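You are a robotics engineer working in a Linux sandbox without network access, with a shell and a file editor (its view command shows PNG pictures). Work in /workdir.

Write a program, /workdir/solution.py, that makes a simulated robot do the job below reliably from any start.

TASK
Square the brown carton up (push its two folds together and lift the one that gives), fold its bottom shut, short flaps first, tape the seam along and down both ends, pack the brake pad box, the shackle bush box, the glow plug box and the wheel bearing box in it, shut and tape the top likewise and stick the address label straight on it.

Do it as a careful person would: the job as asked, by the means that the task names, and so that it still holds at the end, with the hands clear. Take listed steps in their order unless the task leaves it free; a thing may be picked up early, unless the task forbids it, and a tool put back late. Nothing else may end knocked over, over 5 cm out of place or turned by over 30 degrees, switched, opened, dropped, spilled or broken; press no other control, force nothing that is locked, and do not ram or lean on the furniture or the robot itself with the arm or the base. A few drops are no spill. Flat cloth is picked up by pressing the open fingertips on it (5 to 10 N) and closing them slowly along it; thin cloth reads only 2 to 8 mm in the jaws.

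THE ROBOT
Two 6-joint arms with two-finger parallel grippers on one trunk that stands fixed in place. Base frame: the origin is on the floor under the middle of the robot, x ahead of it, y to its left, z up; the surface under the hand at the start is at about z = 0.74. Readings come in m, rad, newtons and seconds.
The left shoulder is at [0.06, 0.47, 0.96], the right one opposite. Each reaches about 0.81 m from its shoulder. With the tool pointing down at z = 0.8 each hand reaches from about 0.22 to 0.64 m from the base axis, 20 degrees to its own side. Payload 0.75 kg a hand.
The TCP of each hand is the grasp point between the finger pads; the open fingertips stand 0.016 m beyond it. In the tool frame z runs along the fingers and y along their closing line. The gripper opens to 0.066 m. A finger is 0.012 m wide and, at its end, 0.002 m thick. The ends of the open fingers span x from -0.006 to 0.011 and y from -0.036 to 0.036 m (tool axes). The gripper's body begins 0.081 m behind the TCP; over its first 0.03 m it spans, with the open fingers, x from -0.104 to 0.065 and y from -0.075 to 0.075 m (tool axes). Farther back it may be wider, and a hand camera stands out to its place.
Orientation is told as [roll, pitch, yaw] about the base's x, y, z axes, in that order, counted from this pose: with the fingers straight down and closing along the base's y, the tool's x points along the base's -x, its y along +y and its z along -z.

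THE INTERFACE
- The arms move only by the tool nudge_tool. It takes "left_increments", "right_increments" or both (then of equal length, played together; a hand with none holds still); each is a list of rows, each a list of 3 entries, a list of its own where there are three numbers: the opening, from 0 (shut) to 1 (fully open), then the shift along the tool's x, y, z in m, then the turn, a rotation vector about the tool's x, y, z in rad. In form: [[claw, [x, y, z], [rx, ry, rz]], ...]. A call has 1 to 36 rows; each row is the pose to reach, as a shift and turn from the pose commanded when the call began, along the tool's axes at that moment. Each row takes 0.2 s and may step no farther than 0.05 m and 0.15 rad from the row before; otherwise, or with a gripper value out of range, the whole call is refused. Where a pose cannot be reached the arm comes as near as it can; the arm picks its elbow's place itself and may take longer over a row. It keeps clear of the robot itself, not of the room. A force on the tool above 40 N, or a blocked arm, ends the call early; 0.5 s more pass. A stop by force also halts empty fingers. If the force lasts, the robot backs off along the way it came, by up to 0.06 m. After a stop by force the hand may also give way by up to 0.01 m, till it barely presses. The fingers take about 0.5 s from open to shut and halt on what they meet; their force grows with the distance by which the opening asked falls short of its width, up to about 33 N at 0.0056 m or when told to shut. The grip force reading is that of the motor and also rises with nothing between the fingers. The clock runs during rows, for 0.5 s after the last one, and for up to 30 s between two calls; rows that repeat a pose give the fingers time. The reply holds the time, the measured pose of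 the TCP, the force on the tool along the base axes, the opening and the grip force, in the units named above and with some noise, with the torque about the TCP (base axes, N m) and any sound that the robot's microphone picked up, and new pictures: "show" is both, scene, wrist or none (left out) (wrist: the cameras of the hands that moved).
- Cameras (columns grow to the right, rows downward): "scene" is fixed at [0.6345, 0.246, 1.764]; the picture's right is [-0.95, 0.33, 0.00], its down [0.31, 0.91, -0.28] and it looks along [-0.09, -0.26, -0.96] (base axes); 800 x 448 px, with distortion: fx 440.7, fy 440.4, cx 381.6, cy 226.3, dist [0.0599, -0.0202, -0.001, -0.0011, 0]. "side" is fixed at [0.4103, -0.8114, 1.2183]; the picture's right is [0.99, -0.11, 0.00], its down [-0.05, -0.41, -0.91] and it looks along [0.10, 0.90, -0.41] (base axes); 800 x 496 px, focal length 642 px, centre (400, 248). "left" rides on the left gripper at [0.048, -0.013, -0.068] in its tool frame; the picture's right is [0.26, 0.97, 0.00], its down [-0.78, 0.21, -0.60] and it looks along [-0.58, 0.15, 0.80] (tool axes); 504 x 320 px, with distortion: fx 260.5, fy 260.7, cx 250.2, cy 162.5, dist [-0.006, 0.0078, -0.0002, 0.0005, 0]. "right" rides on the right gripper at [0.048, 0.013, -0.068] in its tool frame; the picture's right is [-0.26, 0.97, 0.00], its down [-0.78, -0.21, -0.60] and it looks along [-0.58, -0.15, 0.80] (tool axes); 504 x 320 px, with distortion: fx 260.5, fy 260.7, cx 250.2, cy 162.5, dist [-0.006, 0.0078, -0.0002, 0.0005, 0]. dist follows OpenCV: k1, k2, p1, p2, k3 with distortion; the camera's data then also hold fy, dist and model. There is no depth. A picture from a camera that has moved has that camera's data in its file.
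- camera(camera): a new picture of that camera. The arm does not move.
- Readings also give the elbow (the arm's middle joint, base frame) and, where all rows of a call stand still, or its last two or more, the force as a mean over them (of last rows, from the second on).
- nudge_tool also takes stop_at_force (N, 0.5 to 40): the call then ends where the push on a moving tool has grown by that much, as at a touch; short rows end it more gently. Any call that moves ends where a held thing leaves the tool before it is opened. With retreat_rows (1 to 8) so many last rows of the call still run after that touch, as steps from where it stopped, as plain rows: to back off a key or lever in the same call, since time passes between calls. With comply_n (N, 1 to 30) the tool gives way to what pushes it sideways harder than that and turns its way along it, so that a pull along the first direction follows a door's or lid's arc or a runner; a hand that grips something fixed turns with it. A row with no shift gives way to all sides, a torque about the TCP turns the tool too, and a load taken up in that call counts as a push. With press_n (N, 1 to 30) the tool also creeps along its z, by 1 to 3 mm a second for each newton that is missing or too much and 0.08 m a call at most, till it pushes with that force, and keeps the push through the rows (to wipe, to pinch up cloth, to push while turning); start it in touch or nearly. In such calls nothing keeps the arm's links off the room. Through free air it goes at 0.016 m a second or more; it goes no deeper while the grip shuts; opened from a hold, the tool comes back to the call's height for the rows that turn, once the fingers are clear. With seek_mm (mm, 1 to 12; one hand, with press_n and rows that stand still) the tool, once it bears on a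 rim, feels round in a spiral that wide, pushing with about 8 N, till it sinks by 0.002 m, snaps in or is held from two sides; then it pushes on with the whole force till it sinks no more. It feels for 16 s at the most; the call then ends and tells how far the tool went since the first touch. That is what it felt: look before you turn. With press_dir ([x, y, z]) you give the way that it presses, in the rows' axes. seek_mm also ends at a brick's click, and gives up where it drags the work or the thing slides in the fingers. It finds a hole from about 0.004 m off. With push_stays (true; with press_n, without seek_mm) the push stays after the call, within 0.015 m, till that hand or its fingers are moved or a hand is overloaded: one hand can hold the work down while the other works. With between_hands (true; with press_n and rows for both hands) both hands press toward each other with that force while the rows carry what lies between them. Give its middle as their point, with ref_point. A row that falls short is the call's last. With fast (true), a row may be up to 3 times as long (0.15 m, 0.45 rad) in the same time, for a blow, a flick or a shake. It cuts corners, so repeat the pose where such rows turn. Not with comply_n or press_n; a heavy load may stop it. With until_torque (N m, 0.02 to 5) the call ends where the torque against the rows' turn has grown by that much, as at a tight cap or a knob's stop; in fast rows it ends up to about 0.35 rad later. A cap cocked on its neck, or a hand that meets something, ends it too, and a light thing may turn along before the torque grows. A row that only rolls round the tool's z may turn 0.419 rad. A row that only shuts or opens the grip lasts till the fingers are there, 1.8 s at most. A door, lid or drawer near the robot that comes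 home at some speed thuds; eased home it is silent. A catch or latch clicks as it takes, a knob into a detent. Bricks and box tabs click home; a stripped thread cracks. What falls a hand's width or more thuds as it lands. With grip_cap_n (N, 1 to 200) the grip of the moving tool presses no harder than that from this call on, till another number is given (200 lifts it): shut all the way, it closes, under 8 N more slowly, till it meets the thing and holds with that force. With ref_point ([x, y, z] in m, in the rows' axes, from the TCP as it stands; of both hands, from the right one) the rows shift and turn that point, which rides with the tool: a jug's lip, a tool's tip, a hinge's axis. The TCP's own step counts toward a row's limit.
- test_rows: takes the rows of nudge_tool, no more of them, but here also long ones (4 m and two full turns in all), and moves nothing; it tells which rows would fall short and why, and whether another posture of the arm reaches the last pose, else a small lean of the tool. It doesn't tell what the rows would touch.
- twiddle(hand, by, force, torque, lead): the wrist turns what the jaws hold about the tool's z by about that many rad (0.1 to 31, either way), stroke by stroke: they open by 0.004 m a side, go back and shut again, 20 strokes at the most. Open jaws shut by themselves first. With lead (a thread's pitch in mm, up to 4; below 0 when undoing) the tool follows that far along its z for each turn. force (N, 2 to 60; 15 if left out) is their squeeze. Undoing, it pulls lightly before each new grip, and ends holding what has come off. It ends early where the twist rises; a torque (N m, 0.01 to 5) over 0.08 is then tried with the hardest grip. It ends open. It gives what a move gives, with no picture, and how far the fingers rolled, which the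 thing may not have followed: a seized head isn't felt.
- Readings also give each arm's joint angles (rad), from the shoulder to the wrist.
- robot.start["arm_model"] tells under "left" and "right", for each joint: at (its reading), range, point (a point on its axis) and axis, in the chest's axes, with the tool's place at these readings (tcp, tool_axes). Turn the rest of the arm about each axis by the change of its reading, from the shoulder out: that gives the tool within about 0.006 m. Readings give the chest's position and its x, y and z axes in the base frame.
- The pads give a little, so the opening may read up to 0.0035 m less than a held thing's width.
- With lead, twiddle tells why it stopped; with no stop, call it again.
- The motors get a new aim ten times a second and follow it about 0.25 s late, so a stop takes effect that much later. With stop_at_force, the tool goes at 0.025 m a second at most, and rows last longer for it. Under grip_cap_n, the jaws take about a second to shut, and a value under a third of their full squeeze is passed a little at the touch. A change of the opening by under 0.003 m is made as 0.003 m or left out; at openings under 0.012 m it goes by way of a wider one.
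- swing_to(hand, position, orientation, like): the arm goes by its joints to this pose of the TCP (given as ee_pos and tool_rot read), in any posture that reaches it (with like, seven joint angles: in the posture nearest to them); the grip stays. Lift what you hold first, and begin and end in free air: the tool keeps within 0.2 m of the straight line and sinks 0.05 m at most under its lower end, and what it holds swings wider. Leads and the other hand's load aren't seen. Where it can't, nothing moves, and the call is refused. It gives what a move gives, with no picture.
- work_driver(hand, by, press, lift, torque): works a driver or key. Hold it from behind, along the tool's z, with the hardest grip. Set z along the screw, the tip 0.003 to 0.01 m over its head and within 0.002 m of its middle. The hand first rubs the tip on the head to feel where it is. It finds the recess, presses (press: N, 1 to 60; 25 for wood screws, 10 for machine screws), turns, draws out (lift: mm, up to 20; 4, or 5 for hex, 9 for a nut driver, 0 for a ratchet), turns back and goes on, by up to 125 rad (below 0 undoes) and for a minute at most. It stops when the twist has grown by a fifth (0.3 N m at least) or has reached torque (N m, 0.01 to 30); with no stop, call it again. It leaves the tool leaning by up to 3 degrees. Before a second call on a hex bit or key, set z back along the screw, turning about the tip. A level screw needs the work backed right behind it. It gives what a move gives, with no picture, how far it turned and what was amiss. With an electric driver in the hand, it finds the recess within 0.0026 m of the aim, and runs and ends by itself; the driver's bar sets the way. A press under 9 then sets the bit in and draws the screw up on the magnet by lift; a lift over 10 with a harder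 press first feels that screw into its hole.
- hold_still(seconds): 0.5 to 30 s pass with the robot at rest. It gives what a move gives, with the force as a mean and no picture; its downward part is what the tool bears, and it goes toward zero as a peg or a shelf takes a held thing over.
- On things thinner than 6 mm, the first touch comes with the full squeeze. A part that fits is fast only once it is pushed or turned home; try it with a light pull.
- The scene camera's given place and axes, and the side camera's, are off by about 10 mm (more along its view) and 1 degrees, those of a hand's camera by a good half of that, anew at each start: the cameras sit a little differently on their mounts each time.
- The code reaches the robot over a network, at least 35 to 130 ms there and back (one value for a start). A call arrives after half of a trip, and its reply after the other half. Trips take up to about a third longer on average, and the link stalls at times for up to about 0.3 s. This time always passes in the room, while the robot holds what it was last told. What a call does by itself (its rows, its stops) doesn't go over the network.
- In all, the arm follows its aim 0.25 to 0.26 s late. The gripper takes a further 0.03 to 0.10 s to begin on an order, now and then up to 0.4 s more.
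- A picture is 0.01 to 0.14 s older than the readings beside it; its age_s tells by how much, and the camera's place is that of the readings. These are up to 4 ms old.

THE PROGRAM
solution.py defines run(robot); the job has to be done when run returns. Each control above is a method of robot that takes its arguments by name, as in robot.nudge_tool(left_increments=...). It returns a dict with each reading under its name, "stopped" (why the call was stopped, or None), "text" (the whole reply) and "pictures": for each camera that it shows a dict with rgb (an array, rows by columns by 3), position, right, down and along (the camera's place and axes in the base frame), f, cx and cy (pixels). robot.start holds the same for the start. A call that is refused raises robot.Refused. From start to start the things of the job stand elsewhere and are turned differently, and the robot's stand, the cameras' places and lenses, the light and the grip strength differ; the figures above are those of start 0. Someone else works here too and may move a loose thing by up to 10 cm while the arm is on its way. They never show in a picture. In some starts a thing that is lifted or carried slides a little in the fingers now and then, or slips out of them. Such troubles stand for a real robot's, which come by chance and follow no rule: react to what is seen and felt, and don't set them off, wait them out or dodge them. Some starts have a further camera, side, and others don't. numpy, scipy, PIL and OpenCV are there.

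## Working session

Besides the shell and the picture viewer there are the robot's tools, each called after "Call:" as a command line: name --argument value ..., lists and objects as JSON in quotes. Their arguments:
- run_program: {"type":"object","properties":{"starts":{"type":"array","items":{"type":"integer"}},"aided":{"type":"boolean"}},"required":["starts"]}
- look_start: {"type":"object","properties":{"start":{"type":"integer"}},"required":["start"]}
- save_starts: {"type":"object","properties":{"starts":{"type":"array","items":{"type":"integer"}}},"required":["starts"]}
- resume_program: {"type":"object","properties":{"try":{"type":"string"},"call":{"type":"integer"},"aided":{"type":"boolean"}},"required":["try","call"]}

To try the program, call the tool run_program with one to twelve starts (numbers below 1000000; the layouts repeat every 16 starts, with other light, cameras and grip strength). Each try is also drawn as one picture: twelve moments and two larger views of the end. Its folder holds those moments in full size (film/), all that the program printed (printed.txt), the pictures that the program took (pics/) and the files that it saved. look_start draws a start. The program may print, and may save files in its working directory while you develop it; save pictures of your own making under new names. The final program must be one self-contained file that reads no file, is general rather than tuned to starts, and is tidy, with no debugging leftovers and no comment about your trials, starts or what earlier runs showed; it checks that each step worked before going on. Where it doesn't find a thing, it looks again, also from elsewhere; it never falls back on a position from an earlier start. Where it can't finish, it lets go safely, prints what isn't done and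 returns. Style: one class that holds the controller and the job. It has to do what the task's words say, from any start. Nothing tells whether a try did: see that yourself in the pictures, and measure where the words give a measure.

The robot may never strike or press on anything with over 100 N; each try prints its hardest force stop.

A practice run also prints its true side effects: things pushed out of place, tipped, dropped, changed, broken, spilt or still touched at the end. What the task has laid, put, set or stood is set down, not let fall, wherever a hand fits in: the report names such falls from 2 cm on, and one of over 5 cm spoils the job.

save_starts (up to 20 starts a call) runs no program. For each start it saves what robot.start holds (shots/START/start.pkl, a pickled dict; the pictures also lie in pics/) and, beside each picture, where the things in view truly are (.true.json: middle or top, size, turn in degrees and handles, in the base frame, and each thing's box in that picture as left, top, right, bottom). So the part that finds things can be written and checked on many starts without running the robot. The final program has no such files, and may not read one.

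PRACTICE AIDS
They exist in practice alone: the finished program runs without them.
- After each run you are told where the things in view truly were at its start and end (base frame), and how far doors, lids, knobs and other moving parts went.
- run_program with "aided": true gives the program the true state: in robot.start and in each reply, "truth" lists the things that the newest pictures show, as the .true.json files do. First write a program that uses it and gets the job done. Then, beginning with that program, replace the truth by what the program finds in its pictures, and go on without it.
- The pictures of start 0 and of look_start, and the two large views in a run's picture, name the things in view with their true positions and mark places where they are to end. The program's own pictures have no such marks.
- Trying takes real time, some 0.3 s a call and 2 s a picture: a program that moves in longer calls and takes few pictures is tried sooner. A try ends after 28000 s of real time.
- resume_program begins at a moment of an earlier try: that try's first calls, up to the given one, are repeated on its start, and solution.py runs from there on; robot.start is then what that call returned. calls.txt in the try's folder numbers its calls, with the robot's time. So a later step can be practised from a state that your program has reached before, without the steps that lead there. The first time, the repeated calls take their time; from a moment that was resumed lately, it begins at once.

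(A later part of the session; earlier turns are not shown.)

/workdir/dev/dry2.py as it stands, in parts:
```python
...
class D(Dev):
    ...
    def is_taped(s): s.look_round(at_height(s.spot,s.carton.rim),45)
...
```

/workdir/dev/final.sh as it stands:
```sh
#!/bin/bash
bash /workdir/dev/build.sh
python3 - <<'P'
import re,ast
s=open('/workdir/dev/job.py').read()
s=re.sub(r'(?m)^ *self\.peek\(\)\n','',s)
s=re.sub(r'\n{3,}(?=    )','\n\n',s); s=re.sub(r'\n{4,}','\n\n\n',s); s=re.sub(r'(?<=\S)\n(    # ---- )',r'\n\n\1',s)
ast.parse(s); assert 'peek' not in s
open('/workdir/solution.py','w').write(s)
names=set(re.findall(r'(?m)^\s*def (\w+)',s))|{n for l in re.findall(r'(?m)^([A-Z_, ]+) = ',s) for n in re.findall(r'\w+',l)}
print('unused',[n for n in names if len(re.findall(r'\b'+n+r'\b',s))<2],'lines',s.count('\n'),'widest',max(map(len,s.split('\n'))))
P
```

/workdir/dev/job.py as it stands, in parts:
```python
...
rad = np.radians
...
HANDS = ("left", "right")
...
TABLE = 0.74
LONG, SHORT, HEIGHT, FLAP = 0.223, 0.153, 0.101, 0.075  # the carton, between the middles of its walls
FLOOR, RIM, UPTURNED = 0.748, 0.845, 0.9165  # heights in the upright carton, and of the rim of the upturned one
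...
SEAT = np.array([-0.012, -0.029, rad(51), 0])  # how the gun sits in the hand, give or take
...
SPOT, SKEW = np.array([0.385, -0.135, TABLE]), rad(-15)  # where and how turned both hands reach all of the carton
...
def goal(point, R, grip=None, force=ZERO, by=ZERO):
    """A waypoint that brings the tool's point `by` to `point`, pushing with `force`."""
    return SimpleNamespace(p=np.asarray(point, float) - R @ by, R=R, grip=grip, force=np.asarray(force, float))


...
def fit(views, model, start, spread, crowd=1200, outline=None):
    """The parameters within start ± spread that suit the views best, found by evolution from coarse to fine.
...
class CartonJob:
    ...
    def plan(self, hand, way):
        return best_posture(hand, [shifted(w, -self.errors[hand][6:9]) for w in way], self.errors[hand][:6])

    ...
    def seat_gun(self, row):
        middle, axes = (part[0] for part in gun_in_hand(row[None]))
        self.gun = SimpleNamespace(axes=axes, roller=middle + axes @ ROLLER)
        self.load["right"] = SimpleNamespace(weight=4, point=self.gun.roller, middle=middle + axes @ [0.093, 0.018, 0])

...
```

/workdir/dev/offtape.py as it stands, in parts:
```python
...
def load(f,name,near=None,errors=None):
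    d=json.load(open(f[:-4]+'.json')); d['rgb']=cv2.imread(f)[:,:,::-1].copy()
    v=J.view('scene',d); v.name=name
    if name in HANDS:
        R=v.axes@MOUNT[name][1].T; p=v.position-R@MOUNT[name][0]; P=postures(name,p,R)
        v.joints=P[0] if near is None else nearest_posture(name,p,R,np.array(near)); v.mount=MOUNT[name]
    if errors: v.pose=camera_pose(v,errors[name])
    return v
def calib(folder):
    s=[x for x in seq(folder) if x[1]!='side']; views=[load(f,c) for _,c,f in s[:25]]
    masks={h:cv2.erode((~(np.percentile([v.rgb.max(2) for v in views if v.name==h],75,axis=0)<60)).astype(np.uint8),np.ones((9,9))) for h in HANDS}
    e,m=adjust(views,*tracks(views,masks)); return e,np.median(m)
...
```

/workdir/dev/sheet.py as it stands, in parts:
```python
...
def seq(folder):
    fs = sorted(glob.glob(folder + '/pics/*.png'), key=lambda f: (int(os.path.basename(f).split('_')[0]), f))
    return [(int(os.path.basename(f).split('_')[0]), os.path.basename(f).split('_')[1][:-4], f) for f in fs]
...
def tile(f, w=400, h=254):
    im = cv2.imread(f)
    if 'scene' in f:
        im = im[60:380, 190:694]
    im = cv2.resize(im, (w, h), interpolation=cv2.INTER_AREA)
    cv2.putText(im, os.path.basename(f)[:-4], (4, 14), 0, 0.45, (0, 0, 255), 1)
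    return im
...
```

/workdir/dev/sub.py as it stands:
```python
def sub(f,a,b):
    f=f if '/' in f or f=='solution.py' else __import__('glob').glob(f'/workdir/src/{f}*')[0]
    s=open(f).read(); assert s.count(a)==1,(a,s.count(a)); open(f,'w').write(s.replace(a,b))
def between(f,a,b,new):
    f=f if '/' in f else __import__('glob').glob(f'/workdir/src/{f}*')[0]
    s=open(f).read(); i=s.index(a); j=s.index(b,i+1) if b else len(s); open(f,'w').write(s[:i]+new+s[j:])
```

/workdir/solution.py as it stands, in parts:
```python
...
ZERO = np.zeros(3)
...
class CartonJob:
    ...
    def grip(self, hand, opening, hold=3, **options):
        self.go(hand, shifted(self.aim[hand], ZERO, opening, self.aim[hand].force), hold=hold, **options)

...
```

```bash
cd /workdir; for f in runs/*/log.txt; do grep -H "^!!.*held thing left" $f | grep -v -E "crease|fold_short" | cut -c1-120; done | tail -40; grep -h -c . runs/137_start136/calls.txt; python3 - <<'EOF'
import sys; sys.path.insert(0,'/workdir/dev')
from sheet import *
for s in ('137_start136','135_start130'):
    print(s,' '.join(f'{a}{c[0]}' for a,c,_ in seq('/workdir/runs/'+s) if a>440))
EOF
```

```text
runs/084_start12/log.txt:!! 94 stopped in row 6 (left hand): the held thing left the tool; the commanded pose is now the
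runs/085_start12/log.txt:!! 95 stopped in row 3 (left hand): the held thing left the tool; the commanded pose is now the
runs/085_start12/log.txt:!! 96 stopped in row 2 (left hand): the held thing left the tool; the commanded pose is now the
runs/085_start12/log.txt:!! 102 stopped in row 2 (right hand): the held thing left the tool; the commanded pose is now t
runs/085_start12/log.txt:!! 103 stopped in row 3 (right hand): the held thing left the tool; the commanded pose is now t
runs/085_start12/log.txt:!! 104 stopped in row 2 (right hand): the held thing left the tool; the commanded pose is now t
runs/095_start12/log.txt:!! 311 stopped in row 4 (right hand): the held thing left the tool; the commanded pose is now t
runs/096_start12/log.txt:!! 366 stopped in row 3 (right hand): the held thing left the tool; the commanded pose is now t
runs/096_start12/log.txt:!! 377 stopped in row 2 (right hand): the held thing left the tool; the commanded pose is now t
runs/112_start0/log.txt:!! 97 stopped in row 3 (left hand): the held thing left the tool; the commanded pose is now the 
runs/112_start0/log.txt:!! 98 stopped in row 2 (left hand): the held thing left the tool; the commanded pose is now the 
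runs/112_start0/log.txt:!! 106 stopped in row 3 (right hand): the held thing left the tool; the commanded pose is now th
runs/112_start0/log.txt:!! 107 stopped in row 2 (right hand): the held thing left the tool; the commanded pose is now th
runs/118_start9/log.txt:!! 104 stopped in row 3 (left hand): the held thing left the tool; the commanded pose is now the
runs/118_start9/log.txt:!! 105 stopped in row 3 (left hand): the held thing left the tool; the commanded pose is now the
runs/118_start9/log.txt:!! 114 stopped in row 3 (right hand): the held thing left the tool; the commanded pose is now th
runs/118_start9/log.txt:!! 115 stopped in row 2 (right hand): the held thing left the tool; the commanded pose is now th
runs/118_start9/log.txt:!! 365 stopped in row 6 (left hand): the held thing left the tool; the commanded pose is now the
runs/126_start64/log.txt:!! 404 pick stopped in row 5 (right hand): the held thing left the tool; the commanded pose is 
runs/127_start83/log.txt:!! 319 set_down stopped in row 6 (left hand): the held thing left the tool; the commanded pose 
runs/130_start100/log.txt:!! 317 pick stopped in row 6 (right hand): the held thing left the tool; the commanded pose is
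runs/130_start100/log.txt:!! 434 measure_gun stopped in row 18 (right hand): the held thing left the tool; the commanded
runs/130_start93/log.txt:!! 567 measure_gun stopped in row 9 (right hand): the held thing left the tool; the commanded p
runs/130_start94/log.txt:!! 377 pick stopped in row 7 (right hand): the held thing left the tool; the commanded pose is 
runs/130_start98/log.txt:!! 344 pick stopped in row 5 (left hand): the held thing left the tool; the commanded pose is n
runs/133_start93/log.txt:!! 523 right_gun stopped in row 5 (right hand): the held thing left the tool; the commanded pos
runs/134_start109/log.txt:!! 439 run_tape stopped in row 3 (right hand): the held thing left the tool; the commanded pos
runs/134_start109/log.txt:!! 479 right_gun stopped in row 13 (right hand): the held thing left the tool; the commanded p
runs/134_start119/log.txt:!! 157 take_gun stopped in row 7 (right hand): the held thing left the tool; the commanded pos
628
137_start136 442l 443r 444s 446l 447r 448s 451r 452s 464l 465r 466s 468l 469r 470s 472l 473r 474s 476l 477r 478s 480r 481s 490l 492l 529l 530r 531s 533l 534r 535s 537l 538r 539s 541l 542r 543s 546r 547s 557l 559l 596l 597r 598s 600l 601r 602s 604l 605r 606s 608l 609r 610s 613r 614s 624l 626l 663l 664r 665s 667l 668r 669s
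135_start130 450l 451r 452s 455l 456r 457s 463l 464r 465s 467l 468r 469s 471r 472s 481l 483l 498l 499r 500s 502l 503r 504s 506l 507r 508s 510l 511r 512s 514r 515s 518r 519s 522r 523s 533l 534r 535s 537r 538s 547l 549l 585l 586r 587s 589l 590r 591s 593l 594r 595s 597l 598r 599s 601l 602s 608s 620l 621r 622s
```

```bash
cd /workdir; python3 - <<'EOF'
import sys; sys.path.insert(0,'/workdir/dev')
from sub import sub
sub('40','''        self.boxes, self.attempt = {}, 0
''','''        self.boxes, self.attempt = {}, 0
        self.gun_out = False  # taken from its place and not laid back yet
''')
sub('64','''        self.load["right"] = SimpleNamespace(weight=3, point=ZERO, middle=ZERO)
''','''        self.load["right"], self.gun_out = SimpleNamespace(weight=3, point=ZERO, middle=ZERO), True
''')
sub('64','''        self.grip("right", 0.75, grip_cap_n=200)
''','''        self.grip("right", 0.75, grip_cap_n=200)
        self.gun_out = False
''')
sub('90','''self.tape, self.is_taped)]''','''self.tape, lambda: not self.gun_out and self.is_taped())]''')
EOF
bash dev/final.sh; diff dev/final_v135.py solution.py; timeout 500 python3 dev/dry2.py 11 2>&1 | tail -5; cp solution.py dev/final_v138.py
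```

```text
unused ['__init__'] lines 1808 widest 149
677a678
>         self.gun_out = False  # taken from its place and not laid back yet
1002,1005c1003,1007
<         views = self.look() + self.look_round(top, 25)
<         stretches = [(top + np.outer(np.linspace(-0.1, 0.1, 11), e), Z)] + [
<             (top + (LONG / 2 + 0.002) * out - np.outer([0.012, 0.024], Z), out) for out in (e, -e)]
<         return all((tape_contrast(views, *stretch, n).max(0) > 0.22).filled(True).all() for stretch in stretches)
---
>         views = self.look() + self.look_round(top, 45)
>         seam = tape_contrast(views, top + np.outer(np.linspace(-0.1, 0.1, 11), e), Z, n).max(0)
>         tails = [tape_contrast(views, top + (LONG / 2 + 0.002) * out - np.outer([0.02, 0.028, 0.036], Z), out, n).max()
>                  for out in (e, -e)]
>         return (np.ma.hstack([seam, *tails]) > 0.22).filled(True).all()
1305c1307
<         self.load["right"] = SimpleNamespace(weight=3, point=ZERO, middle=ZERO)
---
>         self.load["right"], self.gun_out = SimpleNamespace(weight=3, point=ZERO, middle=ZERO), True
1318a1321
>         self.gun_out = False
1584a1588,1589
>         if self.pose(hand)[0][2] > down.p[2] + 0.008:
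>             raise RuntimeError(f"the jaws have not come down round the {name}")
1742c1747
<                     (f"tape the {side}", self.tape, self.is_taped)]
---
>                     (f"tape the {side}", self.tape, lambda: not self.gun_out and self.is_taped())]
11 spot [ 0.385 -0.155] t842 [[-0.017  0.   ] yaw -31>-4 22N] {'move_box.set_down:r glow p': 6}
```

Call:
run_program --starts '[139,140,141,142,143]'

```text
start 139: the program ran to its end; ended at 418 s after 227 calls; force stops 0; side effects: none; picture: runs/138_start139/film.png
truly, at the start (base frame, m): brake pad box middle [0.254, 0.094, 0.759], turned 94.0 degrees; brown carton inside top [0.382, -0.177, 0.818], turned -121.0 degrees; shackle bush box middle [0.588, 0.168, 0.76], turned 123.0 degrees; glow plug box middle [0.345, 0.042, 0.752], turned 115.0 degrees; wheel bearing box middle [0.454, -0.004, 0.751], turned -84.0 degrees; address label middle [0.34, 0.179, 0.815], turned -85.0 degrees; label feeder middle [0.366, 0.182, 0.777], turned -85.0 degrees; brown carton back bottom flap middle [0.268, -0.284, 0.751], turned to 0.0 degrees (shut 90.0, open 0.0); brown carton back wall middle [0.344, -0.329, 0.751], turned to 178.0 degrees (shut 90.0, open 0.0); brown carton right bottom flap middle [0.253, -0.316, 0.744], turned to -0.0 degrees (shut 90.0, open 0.0); brown carton front bottom flap middle [0.344, -0.155, 0.742], turned to 0.0 degrees (shut 90.0, open 0.0); brown carton right wall middle [0.326, -0.359, 0.744], turned to 2.0 degrees (shut 90.0, open 0.0); brown carton left bottom flap middle [0.365, -0.126, 0.748], turned to 0.0 degrees (shut 90.0, open 0.0); brown carton left wall middle [0.438, -0.169, 0.748], turned to 2.0 degrees (shut 90.0, open 0.0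); brown carton back top flap middle [0.421, -0.374, 0.751], turned to 0.0 degrees (shut 90.0, open 0.0); brown carton right top flap middle [0.4, -0.402, 0.744], turned to -0.0 degrees (shut 90.0, open 0.0)
truly, at the end (base frame, m): brown carton middle [0.355, -0.251, 0.866], turned -15.0 degrees; brake pad box middle [0.254, 0.094, 0.759], turned 94.0 degrees; brown carton inside top [0.375, -0.177, 0.911], turned -15.0 degrees; shackle bush box middle [0.588, 0.168, 0.76], turned 123.0 degrees; glow plug box middle [0.345, 0.042, 0.752], turned 115.0 degrees; wheel bearing box middle [0.534, -0.025, 0.751], turned -91.0 degrees; address label middle [0.34, 0.179, 0.815], turned -85.0 degrees; brown carton front bottom flap middle [0.362, -0.225, 0.943], turned to 46.7 degrees (shut 90.0, open 0.0); brown carton back bottom flap middle [0.385, -0.117, 0.952], turned to 24.3 degrees (shut 90.0, open 0.0); brown carton right bottom flap middle [0.443, -0.198, 0.914], turned to 89.5 degrees (shut 90.0, open 0.0); brown carton left bottom flap middle [0.302, -0.155, 0.914], turned to 88.1 degrees (shut 90.0, open 0.0); brown carton right wall middle [0.48, -0.206, 0.866], turned to 92.4 degrees (shut 90.0, open 0.0); label feeder middle [0.366, 0.182, 0.777], turned -85.0 degrees; brown carton back wall middle [0.389, -0.102, 0.866], turned to 87.6 degrees (shut 90.0, open 0.0); red tape gun middle [0.409, -0.531, 0.769], turned 2.0 degrees; brown carton front top flap middle [0.355, -0.251, 0.778], turned to 1.3 degrees (shut 90.0, open 0.0)
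truly, parts that move: brown carton back bottom flap turns from 90 (shut) to 0 (open) degrees: 0 at the start, -2.2 to 51.4 on the way, 24.3 at the end; brown carton back wall turns from 90 (shut) to 0 (open) degrees: 178 at the start, 45 to 178 on the way, 87.6 at the end; brown carton right bottom flap turns from 90 (shut) to 0 (open) degrees: -0 at the start, -0 to 159.2 on the way, 89.5 at the end; brown carton front bottom flap turns from 90 (shut) to 0 (open) degrees: 0 at the start, 0 to 90.3 on the way, 46.7 at the end; brown carton right wall turns from 90 (shut) to 0 (open) degrees: 2 at the start, 2 to 135 on the way, 92.4 at the end; brown carton left bottom flap turns from 90 (shut) to 0 (open) degrees: 0 at the start, 0 to 153.7 on the way, 88.1 at the end; brown carton left wall turns from 90 (shut) to 0 (open) degrees: 2 at the start, 2 to 135 on the way, 92.4 at the end; brown carton back top flap turns from 90 (shut) to 0 (open) degrees: 0 at the start, -9.3 to 1.4 on the way, -1.6 at the end
square the carton up: the fold did not give
fold the bottom's long flaps: the left hand cannot go the way from [ 0.41 -0.04  1.03]
fold the bottom's long flaps: the left hand cannot go the way from [ 0.41 -0.04  1.03]
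fold the bottom's long flaps: the left hand cannot go the way from [ 0.41 -0.04  1.03]
Not done: fold the bottom's long flaps, tape the bottom, turn the carton over, spread the top's long flaps, make room for packing, pack the brake pad box, pack the shackle bush box, pack the glow plug box, pack the wheel bearing box, bring the carton back, fold the top's short flaps, fold the top's long flaps, tape the top, stick the label on

start 140: the program ran to its end; ended at 1254 s after 549 calls; force stops 0; side effects: none; picture: runs/138_start140/film.png
truly, at the start (base frame, m): brown carton middle [0.455, -0.025, 0.742], turned -90.0 degrees; brake pad box middle [0.33, 0.177, 0.759], turned -94.0 degrees; brown carton inside top [0.41, -0.025, 0.818], turned -90.0 degrees; shackle bush box middle [0.678, 0.224, 0.76], turned 68.0 degrees; glow plug box middle [0.415, 0.177, 0.752], turned -91.0 degrees; wheel bearing box middle [0.542, 0.268, 0.751], turned 94.0 degrees; address label middle [0.39, 0.317, 0.815], turned -90.0 degrees; label feeder middle [0.416, 0.317, 0.777], turned -90.0 degrees; brown carton left bottom flap middle [0.37, 0.01, 0.748], turned to 0.0 degrees (shut 90.0, open 0.0); brown carton front bottom flap middle [0.366, -0.025, 0.742], turned to 0.0 degrees (shut 90.0, open 0.0); brown carton back bottom flap middle [0.366, -0.175, 0.751], turned to 0.0 degrees (shut 90.0, open 0.0); brown carton left wall middle [0.455, 0.01, 0.748], turned to 2.0 degrees (shut 90.0, open 0.0); brown carton right bottom flap middle [0.37, -0.21, 0.744], turned to -0.0 degrees (shut 90.0, open 0.0); brown carton back wall middle [0.455, -0.175, 0.751], turned to 178.0 degrees (shut 90.0, open 0.0); brown carton right wall middle [0.455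, -0.21, 0.744], turned to 2.0 degrees (shut 90.0, open 0.0); brown carton left top flap middle [0.54, 0.01, 0.748], turned to 0.0 degrees (shut 90.0, open 0.0)
truly, at the end (base frame, m): brown carton middle [0.365, -0.215, 0.792], turned 165.0 degrees; brake pad box middle [0.356, -0.151, 0.765], turned -105.0 degrees; brown carton inside top [0.386, -0.141, 0.748], turned 165.0 degrees; shackle bush box middle [0.411, -0.151, 0.766], turned 75.0 degrees; glow plug box middle [0.385, -0.141, 0.796], turned -105.0 degrees; wheel bearing box middle [0.384, -0.14, 0.819], turned -101.0 degrees; address label middle [0.394, -0.107, 0.845], turned -105.0 degrees; brown carton front top flap middle [0.376, -0.178, 0.843], turned to 90.2 degrees (shut 90.0, open 0.0); brown carton back top flap middle [0.396, -0.103, 0.843], turned to 90.3 degrees (shut 90.0, open 0.0); red tape gun middle [0.46, -0.381, 0.769], turned -1.0 degrees; seventeen millimetre socket middle [0.317, -0.479, 0.76], turned -90.0 degrees; brown carton left top flap middle [0.457, -0.16, 0.839], turned to 90.0 degrees (shut 90.0, open 0.0); brown carton right top flap middle [0.315, -0.121, 0.839], turned to 90.0 degrees (shut 90.0, open 0.0); brown carton back wall middle [0.406, -0.066, 0.792], turned to 90.1 degrees (shut 90.0, open 0.0); fifteen millimetre socket middle [0.317, -0.535, 0.76], turned -90.0 degrees; label feeder middle [0.416, 0.317, 0.777], turned -90.0 degrees
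truly, parts that move: brown carton left bottom flap turns from 90 (shut) to 0 (open) degrees: 0 at the start, 0 to 161.4 on the way, 89.7 at the end; brown carton front bottom flap turns from 90 (shut) to 0 (open) degrees: 0 at the start, 0 to 90.4 on the way, 90 at the end; brown carton back bottom flap turns from 90 (shut) to 0 (open) degrees: 0 at the start, -1.6 to 90.4 on the way, 90 at the end; brown carton left wall turns from 90 (shut) to 0 (open) degrees: 2 at the start, 2 to 135 on the way, 89.9 at the end; brown carton right bottom flap turns from 90 (shut) to 0 (open) degrees: -0 at the start, -0 to 163.2 on the way, 89.7 at the end; brown carton back wall turns from 90 (shut) to 0 (open) degrees: 178 at the start, 45 to 178 on the way, 90.1 at the end; brown carton right wall turns from 90 (shut) to 0 (open) degrees: 2 at the start, 2 to 135 on the way, 89.9 at the end; brown carton left top flap turns from 90 (shut) to 0 (open) degrees: 0 at the start, -1 to 162 on the way, 90 at the end
pack the brake pad box: the brake pad box is not in the jaws
pack the shackle bush box: the shackle bush box is not in the jaws
pack the wheel bearing box: a move ended early: stopped in row 8 (right hand): the held thing left the tool; the commanded pose is now the measured one
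The carton is packed, taped and labelled.

start 141: the program ran to its end; ended at 1126 s after 522 calls; force stops 0; side effects: none; picture: runs/138_start141/film.png
truly, at the start (base frame, m): brake pad box middle [0.354, 0.115, 0.759], turned 11.0 degrees; brown carton inside top [0.34, -0.112, 0.818], turned -81.0 degrees; shackle bush box middle [0.56, 0.237, 0.76], turned -19.0 degrees; glow plug box middle [0.675, 0.184, 0.752], turned -95.0 degrees; wheel bearing box middle [0.476, 0.106, 0.751], turned -146.0 degrees; address label middle [0.328, 0.272, 0.815], turned -111.0 degrees; label feeder middle [0.352, 0.262, 0.777], turned -111.0 degrees; brown carton left bottom flap middle [0.295, -0.084, 0.748], turned to 0.0 degrees (shut 90.0, open 0.0); brown carton front bottom flap middle [0.296, -0.119, 0.742], turned to 0.0 degrees (shut 90.0, open 0.0); brown carton left wall middle [0.379, -0.071, 0.748], turned to 2.0 degrees (shut 90.0, open 0.0); brown carton back bottom flap middle [0.319, -0.267, 0.751], turned to 0.0 degrees (shut 90.0, open 0.0); brown carton left top flap middle [0.463, -0.058, 0.748], turned to 0.0 degrees (shut 90.0, open 0.0); brown carton back wall middle [0.407, -0.254, 0.751], turned to 178.0 degrees (shut 90.0, open 0.0); brown carton front top flap middle [0.472, -0.092, 0.742], turned to 0.0 degrees (shut 90.0, open 0.0); brown carton right bottom flap middle [0.328, -0.301, 0.744], turned to -0.0 degrees (shut 90.0, open 0.0); brown carton right wall middle [0.412, -0.289, 0.744], turned to 2.0 degrees (shut 90.0, open 0.0)
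truly, at the end (base frame, m): brown carton middle [0.368, -0.213, 0.792], turned 164.0 degrees; brake pad box middle [0.363, -0.134, 0.765], turned 75.0 degrees; brown carton inside top [0.389, -0.139, 0.748], turned 164.0 degrees; shackle bush box middle [0.413, -0.148, 0.766], turned 76.0 degrees; glow plug box middle [0.389, -0.14, 0.796], turned 76.0 degrees; wheel bearing box middle [0.387, -0.14, 0.819], turned -103.0 degrees; address label middle [0.397, -0.104, 0.845], turned -105.0 degrees; brown carton front top flap middle [0.379, -0.176, 0.843], turned to 90.2 degrees (shut 90.0, open 0.0); brown carton back top flap middle [0.397, -0.101, 0.843], turned to 90.3 degrees (shut 90.0, open 0.0); label feeder middle [0.352, 0.262, 0.777], turned -111.0 degrees; red tape gun middle [0.46, -0.437, 0.769], turned -5.0 degrees; brown carton right top flap middle [0.317, -0.118, 0.839], turned to 90.0 degrees (shut 90.0, open 0.0); seventeen millimetre socket middle [0.317, -0.529, 0.76], turned -90.0 degrees; brown carton back wall middle [0.407, -0.064, 0.792], turned to 91.2 degrees (shut 90.0, open 0.0); brown carton left top flap middle [0.459, -0.159, 0.839], turned to 90.0 degrees (shut 90.0, open 0.0); fifteen millimetre socket middle [0.317, -0.585, 0.76], turned -90.0 degrees
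truly, parts that move: brown carton left bottom flap turns from 90 (shut) to 0 (open) degrees: 0 at the start, 0 to 157.7 on the way, 89.7 at the end; brown carton front bottom flap turns from 90 (shut) to 0 (open) degrees: 0 at the start, 0 to 90.4 on the way, 90 at the end; brown carton left wall turns from 90 (shut) to 0 (open) degrees: 2 at the start, 2 to 135 on the way, 88.8 at the end; brown carton back bottom flap turns from 90 (shut) to 0 (open) degrees: 0 at the start, -2 to 90.3 on the way, 90 at the end; brown carton left top flap turns from 90 (shut) to 0 (open) degrees: 0 at the start, 0 to 162.4 on the way, 90 at the end; brown carton back wall turns from 90 (shut) to 0 (open) degrees: 178 at the start, 45 to 178 on the way, 91.2 at the end; brown carton front top flap turns from 90 (shut) to 0 (open) degrees: 0 at the start, -104.7 to 90.3 on the way, 90.2 at the end; brown carton right bottom flap turns from 90 (shut) to 0 (open) degrees: -0 at the start, -0 to 162.4 on the way, 89.7 at the end
pack the shackle bush box: a move ended early: stopped in row 5 (right hand): the held thing left the tool; the commanded pose is now the measured one
The carton is packed, taped and labelled.

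start 142: the program ran to its end; ended at 1126 s after 506 calls; force stops 0; side effects: none; picture: runs/138_start142/film.png
truly, at the start (base frame, m): brown carton middle [0.47, -0.059, 0.742], turned -86.0 degrees; brake pad box middle [0.408, 0.119, 0.759], turned -162.0 degrees; brown carton inside top [0.425, -0.062, 0.818], turned -86.0 degrees; shackle bush box middle [0.544, 0.29, 0.76], turned 110.0 degrees; glow plug box middle [0.61, 0.189, 0.752], turned 166.0 degrees; wheel bearing box middle [0.556, 0.106, 0.751], turned -83.0 degrees; address label middle [0.362, 0.27, 0.815], turned -79.0 degrees; label feeder middle [0.388, 0.276, 0.777], turned -79.0 degrees; brown carton left bottom flap middle [0.383, -0.029, 0.748], turned to 0.0 degrees (shut 90.0, open 0.0); brown carton front bottom flap middle [0.381, -0.064, 0.742], turned to 0.0 degrees (shut 90.0, open 0.0); brown carton back bottom flap middle [0.391, -0.214, 0.751], turned to 0.0 degrees (shut 90.0, open 0.0); brown carton left wall middle [0.467, -0.024, 0.748], turned to 2.0 degrees (shut 90.0, open 0.0); brown carton right bottom flap middle [0.397, -0.249, 0.744], turned to -0.0 degrees (shut 90.0, open 0.0); brown carton back wall middle [0.479, -0.208, 0.751], turned to 178.0 degrees (shut 90.0, open 0.0); brown carton left top flap middle [0.552, -0.018, 0.748], turned to 0.0 degrees (shut 90.0, open 0.0); brown carton right wall middle [0.481, -0.244, 0.744], turned to 2.0 degrees (shut 90.0, open 0.0)
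truly, at the end (base frame, m): brown carton middle [0.372, -0.214, 0.792], turned 164.0 degrees; brake pad box middle [0.368, -0.135, 0.765], turned -105.0 degrees; brown carton inside top [0.394, -0.141, 0.748], turned 164.0 degrees; shackle bush box middle [0.421, -0.147, 0.766], turned -107.0 degrees; glow plug box middle [0.395, -0.14, 0.796], turned -106.0 degrees; wheel bearing box middle [0.393, -0.142, 0.819], turned -109.0 degrees; address label middle [0.401, -0.107, 0.845], turned -106.0 degrees; brown carton front top flap middle [0.383, -0.178, 0.843], turned to 90.2 degrees (shut 90.0, open 0.0); brown carton back top flap middle [0.403, -0.103, 0.843], turned to 90.3 degrees (shut 90.0, open 0.0); label feeder middle [0.388, 0.276, 0.777], turned -79.0 degrees; red tape gun middle [0.459, -0.44, 0.769], turned -6.0 degrees; brown carton left top flap middle [0.464, -0.162, 0.839], turned to 90.0 degrees (shut 90.0, open 0.0); brown carton right top flap middle [0.322, -0.119, 0.839], turned to 90.0 degrees (shut 90.0, open 0.0); brown carton back wall middle [0.414, -0.066, 0.792], turned to 90.8 degrees (shut 90.0, open 0.0); seventeen millimetre socket middle [0.317, -0.529, 0.76], turned -90.0 degrees; fifteen millimetre socket middle [0.317, -0.585, 0.76], turned -90.0 degrees
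truly, parts that move: brown carton left bottom flap turns from 90 (shut) to 0 (open) degrees: 0 at the start, 0 to 157.4 on the way, 89.7 at the end; brown carton front bottom flap turns from 90 (shut) to 0 (open) degrees: 0 at the start, 0 to 90.4 on the way, 90 at the end; brown carton back bottom flap turns from 90 (shut) to 0 (open) degrees: 0 at the start, -2.2 to 90.3 on the way, 90 at the end; brown carton left wall turns from 90 (shut) to 0 (open) degrees: 2 at the start, 2 to 135 on the way, 89.2 at the end; brown carton right bottom flap turns from 90 (shut) to 0 (open) degrees: -0 at the start, -0 to 161.9 on the way, 89.7 at the end; brown carton back wall turns from 90 (shut) to 0 (open) degrees: 178 at the start, 45 to 178 on the way, 90.8 at the end; brown carton left top flap turns from 90 (shut) to 0 (open) degrees: 0 at the start, -0.3 to 162.7 on the way, 90 at the end; brown carton right wall turns from 90 (shut) to 0 (open) degrees: 2 at the start, 2 to 135 on the way, 89.2 at the end
The carton is packed, taped and labelled.

start 143: the program ran to its end; ended at 1293 s after 571 calls; force stops 0; side effects: none; picture: runs/138_start143/film.png
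truly, at the start (base frame, m): brown carton middle [0.405, -0.125, 0.742], turned -90.0 degrees; brake pad box middle [0.296, 0.049, 0.759], turned 74.0 degrees; brown carton inside top [0.36, -0.125, 0.818], turned -90.0 degrees; shackle bush box middle [0.527, 0.168, 0.76], turned -37.0 degrees; glow plug box middle [0.577, 0.08, 0.752], turned -12.0 degrees; wheel bearing box middle [0.436, 0.042, 0.751], turned -44.0 degrees; address label middle [0.34, 0.217, 0.815], turned -90.0 degrees; brown carton back wall middle [0.405, -0.275, 0.751], turned to 178.0 degrees (shut 90.0, open 0.0); brown carton right wall middle [0.405, -0.31, 0.744], turned to 2.0 degrees (shut 90.0, open 0.0); brown carton back top flap middle [0.494, -0.275, 0.751], turned to 0.0 degrees (shut 90.0, open 0.0); brown carton back bottom flap middle [0.316, -0.275, 0.751], turned to 0.0 degrees (shut 90.0, open 0.0); label feeder middle [0.366, 0.217, 0.777], turned -90.0 degrees; brown carton right top flap middle [0.49, -0.31, 0.744], turned to -0.0 degrees (shut 90.0, open 0.0); brown carton right bottom flap middle [0.32, -0.31, 0.744], turned to -0.0 degrees (shut 90.0, open 0.0); brown carton left wall middle [0.405, -0.09, 0.748], turned to 2.0 degrees (shut 90.0, open 0.0); brown carton front top flap middle [0.494, -0.125, 0.742], turned to 0.0 degrees (shut 90.0, open 0.0)
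truly, at the end (base frame, m): brown carton middle [0.369, -0.211, 0.792], turned 164.0 degrees; brake pad box middle [0.361, -0.133, 0.765], turned 76.0 degrees; brown carton inside top [0.389, -0.137, 0.748], turned 164.0 degrees; shackle bush box middle [0.412, -0.146, 0.766], turned 76.0 degrees; glow plug box middle [0.389, -0.138, 0.796], turned -104.0 degrees; wheel bearing box middle [0.386, -0.139, 0.819], turned -105.0 degrees; address label middle [0.394, -0.105, 0.845], turned -106.0 degrees; label feeder middle [0.366, 0.217, 0.777], turned -90.0 degrees; brown carton front top flap middle [0.379, -0.174, 0.843], turned to 90.2 degrees (shut 90.0, open 0.0); red tape gun middle [0.408, -0.476, 0.769], turned 4.0 degrees; brown carton back top flap middle [0.395, -0.099, 0.843], turned to 90.3 degrees (shut 90.0, open 0.0); brown carton right top flap middle [0.316, -0.115, 0.839], turned to 90.0 degrees (shut 90.0, open 0.0); brown carton back wall middle [0.405, -0.062, 0.792], turned to 92.1 degrees (shut 90.0, open 0.0); brown carton left top flap middle [0.457, -0.158, 0.839], turned to 90.0 degrees (shut 90.0, open 0.0); seventeen millimetre socket middle [0.267, -0.579, 0.76], turned -90.0 degrees; brown carton right wall middle [0.279, -0.106, 0.792], turned to 87.9 degrees (shut 90.0, open 0.0)
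truly, parts that move: brown carton back wall turns from 90 (shut) to 0 (open) degrees: 178 at the start, 45 to 178 on the way, 92.1 at the end; brown carton right wall turns from 90 (shut) to 0 (open) degrees: 2 at the start, 2 to 135 on the way, 87.9 at the end; brown carton back top flap turns from 90 (shut) to 0 (open) degrees: 0 at the start, -106.2 to 90.3 on the way, 90.3 at the end; brown carton back bottom flap turns from 90 (shut) to 0 (open) degrees: 0 at the start, -2.6 to 90.3 on the way, 90 at the end; brown carton right top flap turns from 90 (shut) to 0 (open) degrees: -0 at the start, -0 to 161.7 on the way, 90 at the end; brown carton right bottom flap turns from 90 (shut) to 0 (open) degrees: -0 at the start, -0 to 159.7 on the way, 89.7 at the end; brown carton left wall turns from 90 (shut) to 0 (open) degrees: 2 at the start, 2 to 135 on the way, 87.9 at the end; brown carton front top flap turns from 90 (shut) to 0 (open) degrees: 0 at the start, -102.5 to 90.3 on the way, 90.2 at the end
tape the bottom: the right hand cannot go the way from [ 0.39 -0.38  1.14]
pack the shackle bush box: the jaws have not come down round the shackle bush box
The carton is packed, taped and labelled.
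```

```bash
cd /workdir; cat > dev/pics.py <<'EOF'
import sys; sys.path.insert(0,'/workdir/dev')
from sheet import *
folder=sys.argv[1]; s=seq(folder)
if len(sys.argv)==2: print(' '.join(f'{a}{c[0]}' for a,c,_ in s)); sys.exit()
t=[tile(f,504,320) for n in sys.argv[2:] for a,c,f in s if a==int(n)]
t+=[np.zeros_like(t[0])]*(-len(t)%3)
cv2.imwrite('/tmp/a.jpg',np.vstack([np.hstack(t[i:i+3]) for i in range(0,len(t),3)]),[1,88])
EOF
python3 dev/pics.py runs/138_start139; tail -75 runs/138_start139/calls.txt | tr '\n' ';'
```

```text
0l 0r 0s 0s 5l 6r 8l 9r 12l 13r 15l 16r 19l 20r 24l 25r 28l 29r 33l 34r 37l 38r 40l 41r 45l 46r 49l 50r 51s 53l 54r 55s 59l 60r 61s 86l 87r 88s 92l 93r 94s 119l 120r 121s 123r 124s 132l 133r 134s 137l 138r 139s 146l 147r 148s 170l 171r 172s 175r 176s 183l 184r 185s 188l 189r 190s 196l 197r 198s 200l 201r 202s 204l 205r 206s 212l 213r 214s 216l 217r 218s 220l 221r 222s 228l 229r 230s 232l 233r 234s 236l 237r 238s 244l 245r 246s 248l 249r 250s
153 314.7 s nudge_tool;154 316.3 s nudge_tool;155 320.7 s nudge_tool;156 322.0 s nudge_tool;157 323.0 s nudge_tool;158 328.8 s nudge_tool;159 328.9 s camera;160 328.9 s camera;161 329.0 s camera;162 337.3 s nudge_tool;163 338.9 s nudge_tool;164 338.9 s camera;165 339.0 s camera;166 339.1 s camera;167 341.2 s nudge_tool;168 345.1 s nudge_tool;169 346.9 s nudge_tool;170 352.9 s nudge_tool;171 354.9 s nudge_tool;172 355.0 s camera;173 355.1 s camera;174 355.1 s camera;175 359.0 s nudge_tool;176 359.1 s camera;177 359.2 s camera;178 359.3 s camera;179 362.1 s nudge_tool;180 364.5 s camera;181 364.5 s camera;182 364.6 s camera;183 367.1 s nudge_tool;184 368.5 s nudge_tool;185 369.9 s nudge_tool;186 371.3 s nudge_tool;187 372.5 s nudge_tool;188 372.6 s camera;189 372.7 s camera;190 372.8 s camera;191 376.9 s nudge_tool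;192 377.0 s camera;193 377.1 s camera;194 377.2 s camera;195 380.3 s nudge_tool;196 382.4 s camera;197 382.5 s camera;198 382.6 s camera;199 385.0 s nudge_tool;200 386.4 s nudge_tool;201 387.8 s nudge_tool;202 389.3 s nudge_tool;203 390.4 s nudge_tool;204 390.5 s camera;205 390.6 s camera;206 390.7 s camera;207 395.3 s nudge_tool;208 395.4 s camera;209 395.4 s camera;210 395.5 s camera;211 398.5 s nudge_tool;212 401.1 s camera;213 401.2 s camera;214 401.3 s camera;215 403.6 s nudge_tool;216 405.0 s nudge_tool;217 406.4 s nudge_tool;218 407.7 s nudge_tool;219 409.1 s nudge_tool;220 409.2 s camera;221 409.3 s camera;222 409.4 s camera;223 414.2 s nudge_tool;224 414.2 s camera;225 414.3 s camera;226 414.4 s camera;227 417.6 s nudge_tool;
```

View /workdir/runs/138_start139/film.png

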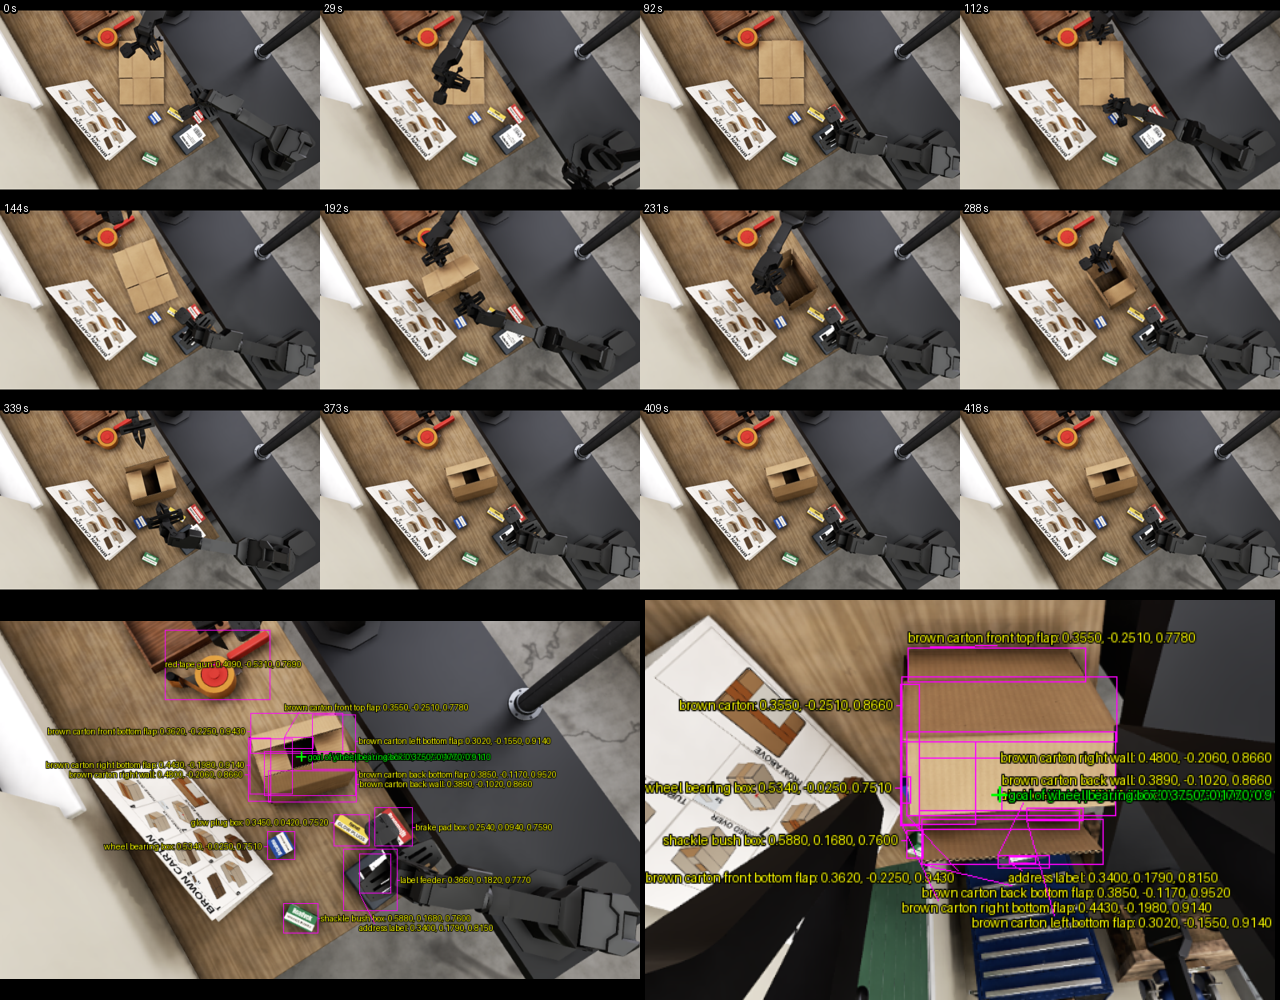

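```bash
cd /workdir; python3 dev/pics.py runs/138_start139 183 184 185 188 189 190 196 197 198; cat > /tmp/c.py <<'EOF'
import sys; sys.path.insert(0,'/workdir/dev')
from offtape import *
folder='runs/138_start139'; e,m=calib(folder); s=seq(folder); print({h:np.degrees(e[h][:6]).round(1) for h in HANDS},{h:(1e3*e[h][6:9]).round() for h in HANDS}); pickle.dump(e,open('/tmp/e139.pkl','wb'))
for a in (170,183,188,196,212):
    V=[load(f,c,None,e) for n,c,f in s if a<=n<a+3]
    for yaw in (SKEW,np.pi/2) if a==170 else (SKEW,):
        f=fit(V,partial(standing_carton,rim=UPTURNED),np.r_[0.385,-0.155,yaw,rad([90,15,50,15,50])],np.r_[0.04,0.04,0.2,0.14,rad([80,65,80,65])],1500)
        print(a,f.row[:2].round(3),np.degrees(f.row[2:]).round(),'%.2f'%f.quality,flush=True)
EOF
python3 /tmp/c.py
```

```text
{'left': array([-0.1,  0.1, -0.1,  0.1, -1.2, -2. ]), 'right': array([-0.9, -0.4,  0.2,  3.3,  1. ,  0.7])} {'left': array([-2.,  2., -0.]), 'right': array([ 6., -0., -1.])}
170 [ 0.347 -0.122] [-4. 98. 89.  0. 89. -1.] 0.67
170 [ 0.38  -0.161] [93. 88. -3. 83.  1. 86.] 0.87
183 [ 0.386 -0.156] [-16.  88.  -0.  86.  -2.  83.] 0.76
188 [ 0.386 -0.156] [-16.  87.  -1.  91.  -3.  92.] 0.73
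196 [ 0.374 -0.174] [-15.  91.  43.  89.  23.  86.] 0.84
212 [ 0.374 -0.174] [-15.  91.  46.  88.  24.  84.] 0.84
```

View /tmp/a.jpg

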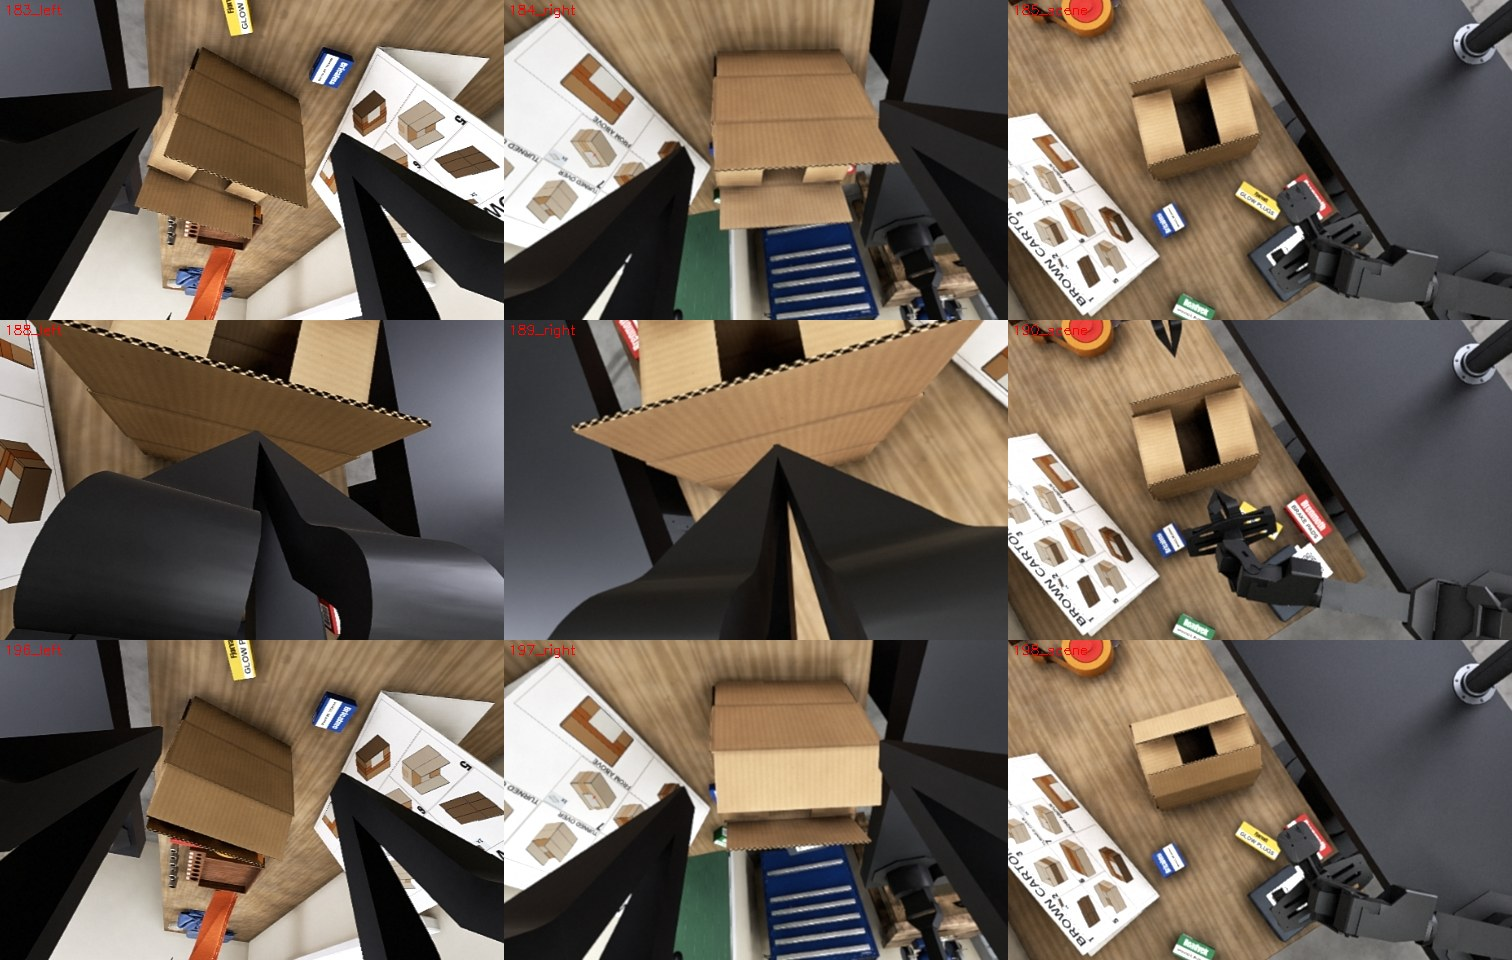

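```bash
cd /workdir; cat > /tmp/reach.py <<'EOF'
import sys,pickle; sys.path.insert(0,'/workdir/dev')
from job import *
NS=SimpleNamespace
st=pickle.load(open('/workdir/shots/0/start.pkl','rb'))
class R(CartonJob):
    def begin(s,ways,thing=None,hold=0):
        s.m.append({h:s.plan(h,w)[1] for h,w in ways.items()})
        for h,w in ways.items(): s.aim[h]=w[0]
    def move(s,ways,**k):
        for h,w in ways.items(): s.aim[h]=goal(w[-1].p,w[-1].R,0)
    def pose(s,h): return (s.aim[h].p,s.aim[h].R) if hasattr(s,'aim') else super().pose(h)
    def park(s,*a): pass
    def look(s,*a): return []
    heard=property(lambda s:"rip",lambda s,v:None)
j=R(NS(start=st))
def m(f,*a):
    j.m=[]
    try: f(*a)
    except Exception as e: pass
    return '/'.join(' '.join('%s%.2f'%(h[0],v) for h,v in d.items()) for d in j.m)
for rim in (UPTURNED,RIM):
  for x,y,yaw in [(0.385,-0.135,-15),(0.395,-0.129,-15),(0.385,-0.155,-15),(0.374,-0.174,-15),(0.385,-0.19,-15),(0.40,-0.16,-15),(0.37,-0.135,-15),(0.385,-0.11,-15),(0.385,-0.135,-10),(0.385,-0.135,-20)]:
    c=NS(centre=np.array([x,y,TABLE]),yaw=rad(yaw),rim=rim); j.spot=SPOT
    o=f'{rim} {x} {y} {yaw} fold '+m(j.fold_pair,c,SHORT/2,rim,0,90,6)+' | hold '+m(j.hold_flaps,c)+' | meas '+m(j.measure_gun,c).split('/')[0]
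    j.seat_gun(SEAT); o+=' | run,side '+m(j.run_tape,c); j.load['right']=None
    if rim==UPTURNED: o+=' | flip '+m(j.flip,c,np.array([0.385,-0.12,TABLE]))
    print(o,flush=True)
EOF
python3 /tmp/reach.py 2>&1 | tail -30
```

```text
0.9165 0.385 -0.135 -15 fold l0.31 r0.31 | hold l0.20 | meas r0.31 | run,side r0.29 | flip l0.31 r0.18
0.9165 0.395 -0.129 -15 fold l0.31 r0.31 | hold l0.11 | meas r0.31 | run,side r0.13 | flip l0.31 r0.18
0.9165 0.385 -0.155 -15 fold l0.21 r0.31 | hold l0.14 | meas r0.31 | run,side r0.31 | flip l0.31 r0.18
0.9165 0.374 -0.174 -15 fold l0.05 r0.31 | hold l0.14 | meas r0.31 | run,side r0.31 | flip l0.29 r0.18
0.9165 0.385 -0.19 -15 fold l-9.00 r0.31 | hold l-9.00 | meas r0.31 | run,side r0.31 | flip l0.18 r0.18
0.9165 0.4 -0.16 -15 fold l-9.00 r0.31 | hold l0.10 | meas r0.31 | run,side r0.20 | flip l0.26 r0.18
0.9165 0.37 -0.135 -15 fold l0.31 r0.31 | hold l0.14 | meas r0.31 | run,side r0.31 | flip l0.31 r0.18
0.9165 0.385 -0.11 -15 fold l0.31 r0.31 | hold l0.31 | meas r0.31 | run,side r0.18 | flip l0.31 r0.18
0.9165 0.385 -0.135 -10 fold l0.31 r0.31 | hold l0.19 | meas r0.31 | run,side r-0.02 | flip l0.31 r0.18
0.9165 0.385 -0.135 -20 fold l0.23 r0.31 | hold l0.21 | meas r0.31 | run,side r0.31 | flip l0.31 r0.18
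0.845 0.385 -0.135 -15 fold l0.26 r0.31 | hold l0.26 | meas r0.31 | run,side r0.31
0.845 0.395 -0.129 -15 fold l0.25 r0.31 | hold l0.27 | meas r0.31 | run,side r0.31
0.845 0.385 -0.155 -15 fold l0.17 r0.31 | hold l0.15 | meas r0.31 | run,side r0.31
0.845 0.374 -0.174 -15 fold l0.12 r0.31 | hold l0.09 | meas r0.31 | run,side r0.31
0.845 0.385 -0.19 -15 fold l-9.00 r0.31 | hold l0.05 | meas r0.31 | run,side r0.31
0.845 0.4 -0.16 -15 fold l0.07 r0.31 | hold l0.07 | meas r0.31 | run,side r0.31
0.845 0.37 -0.135 -15 fold l0.30 r0.31 | hold l0.28 | meas r0.31 | run,side r0.31
0.845 0.385 -0.11 -15 fold l0.31 r0.31 | hold l0.31 | meas r0.31 | run,side r0.31
0.845 0.385 -0.135 -10 fold l0.31 r0.31 | hold l0.25 | meas r0.31 | run,side r0.31
0.845 0.385 -0.135 -20 fold l0.18 r0.31 | hold l0.26 | meas r0.31 | run,side r0.31
```

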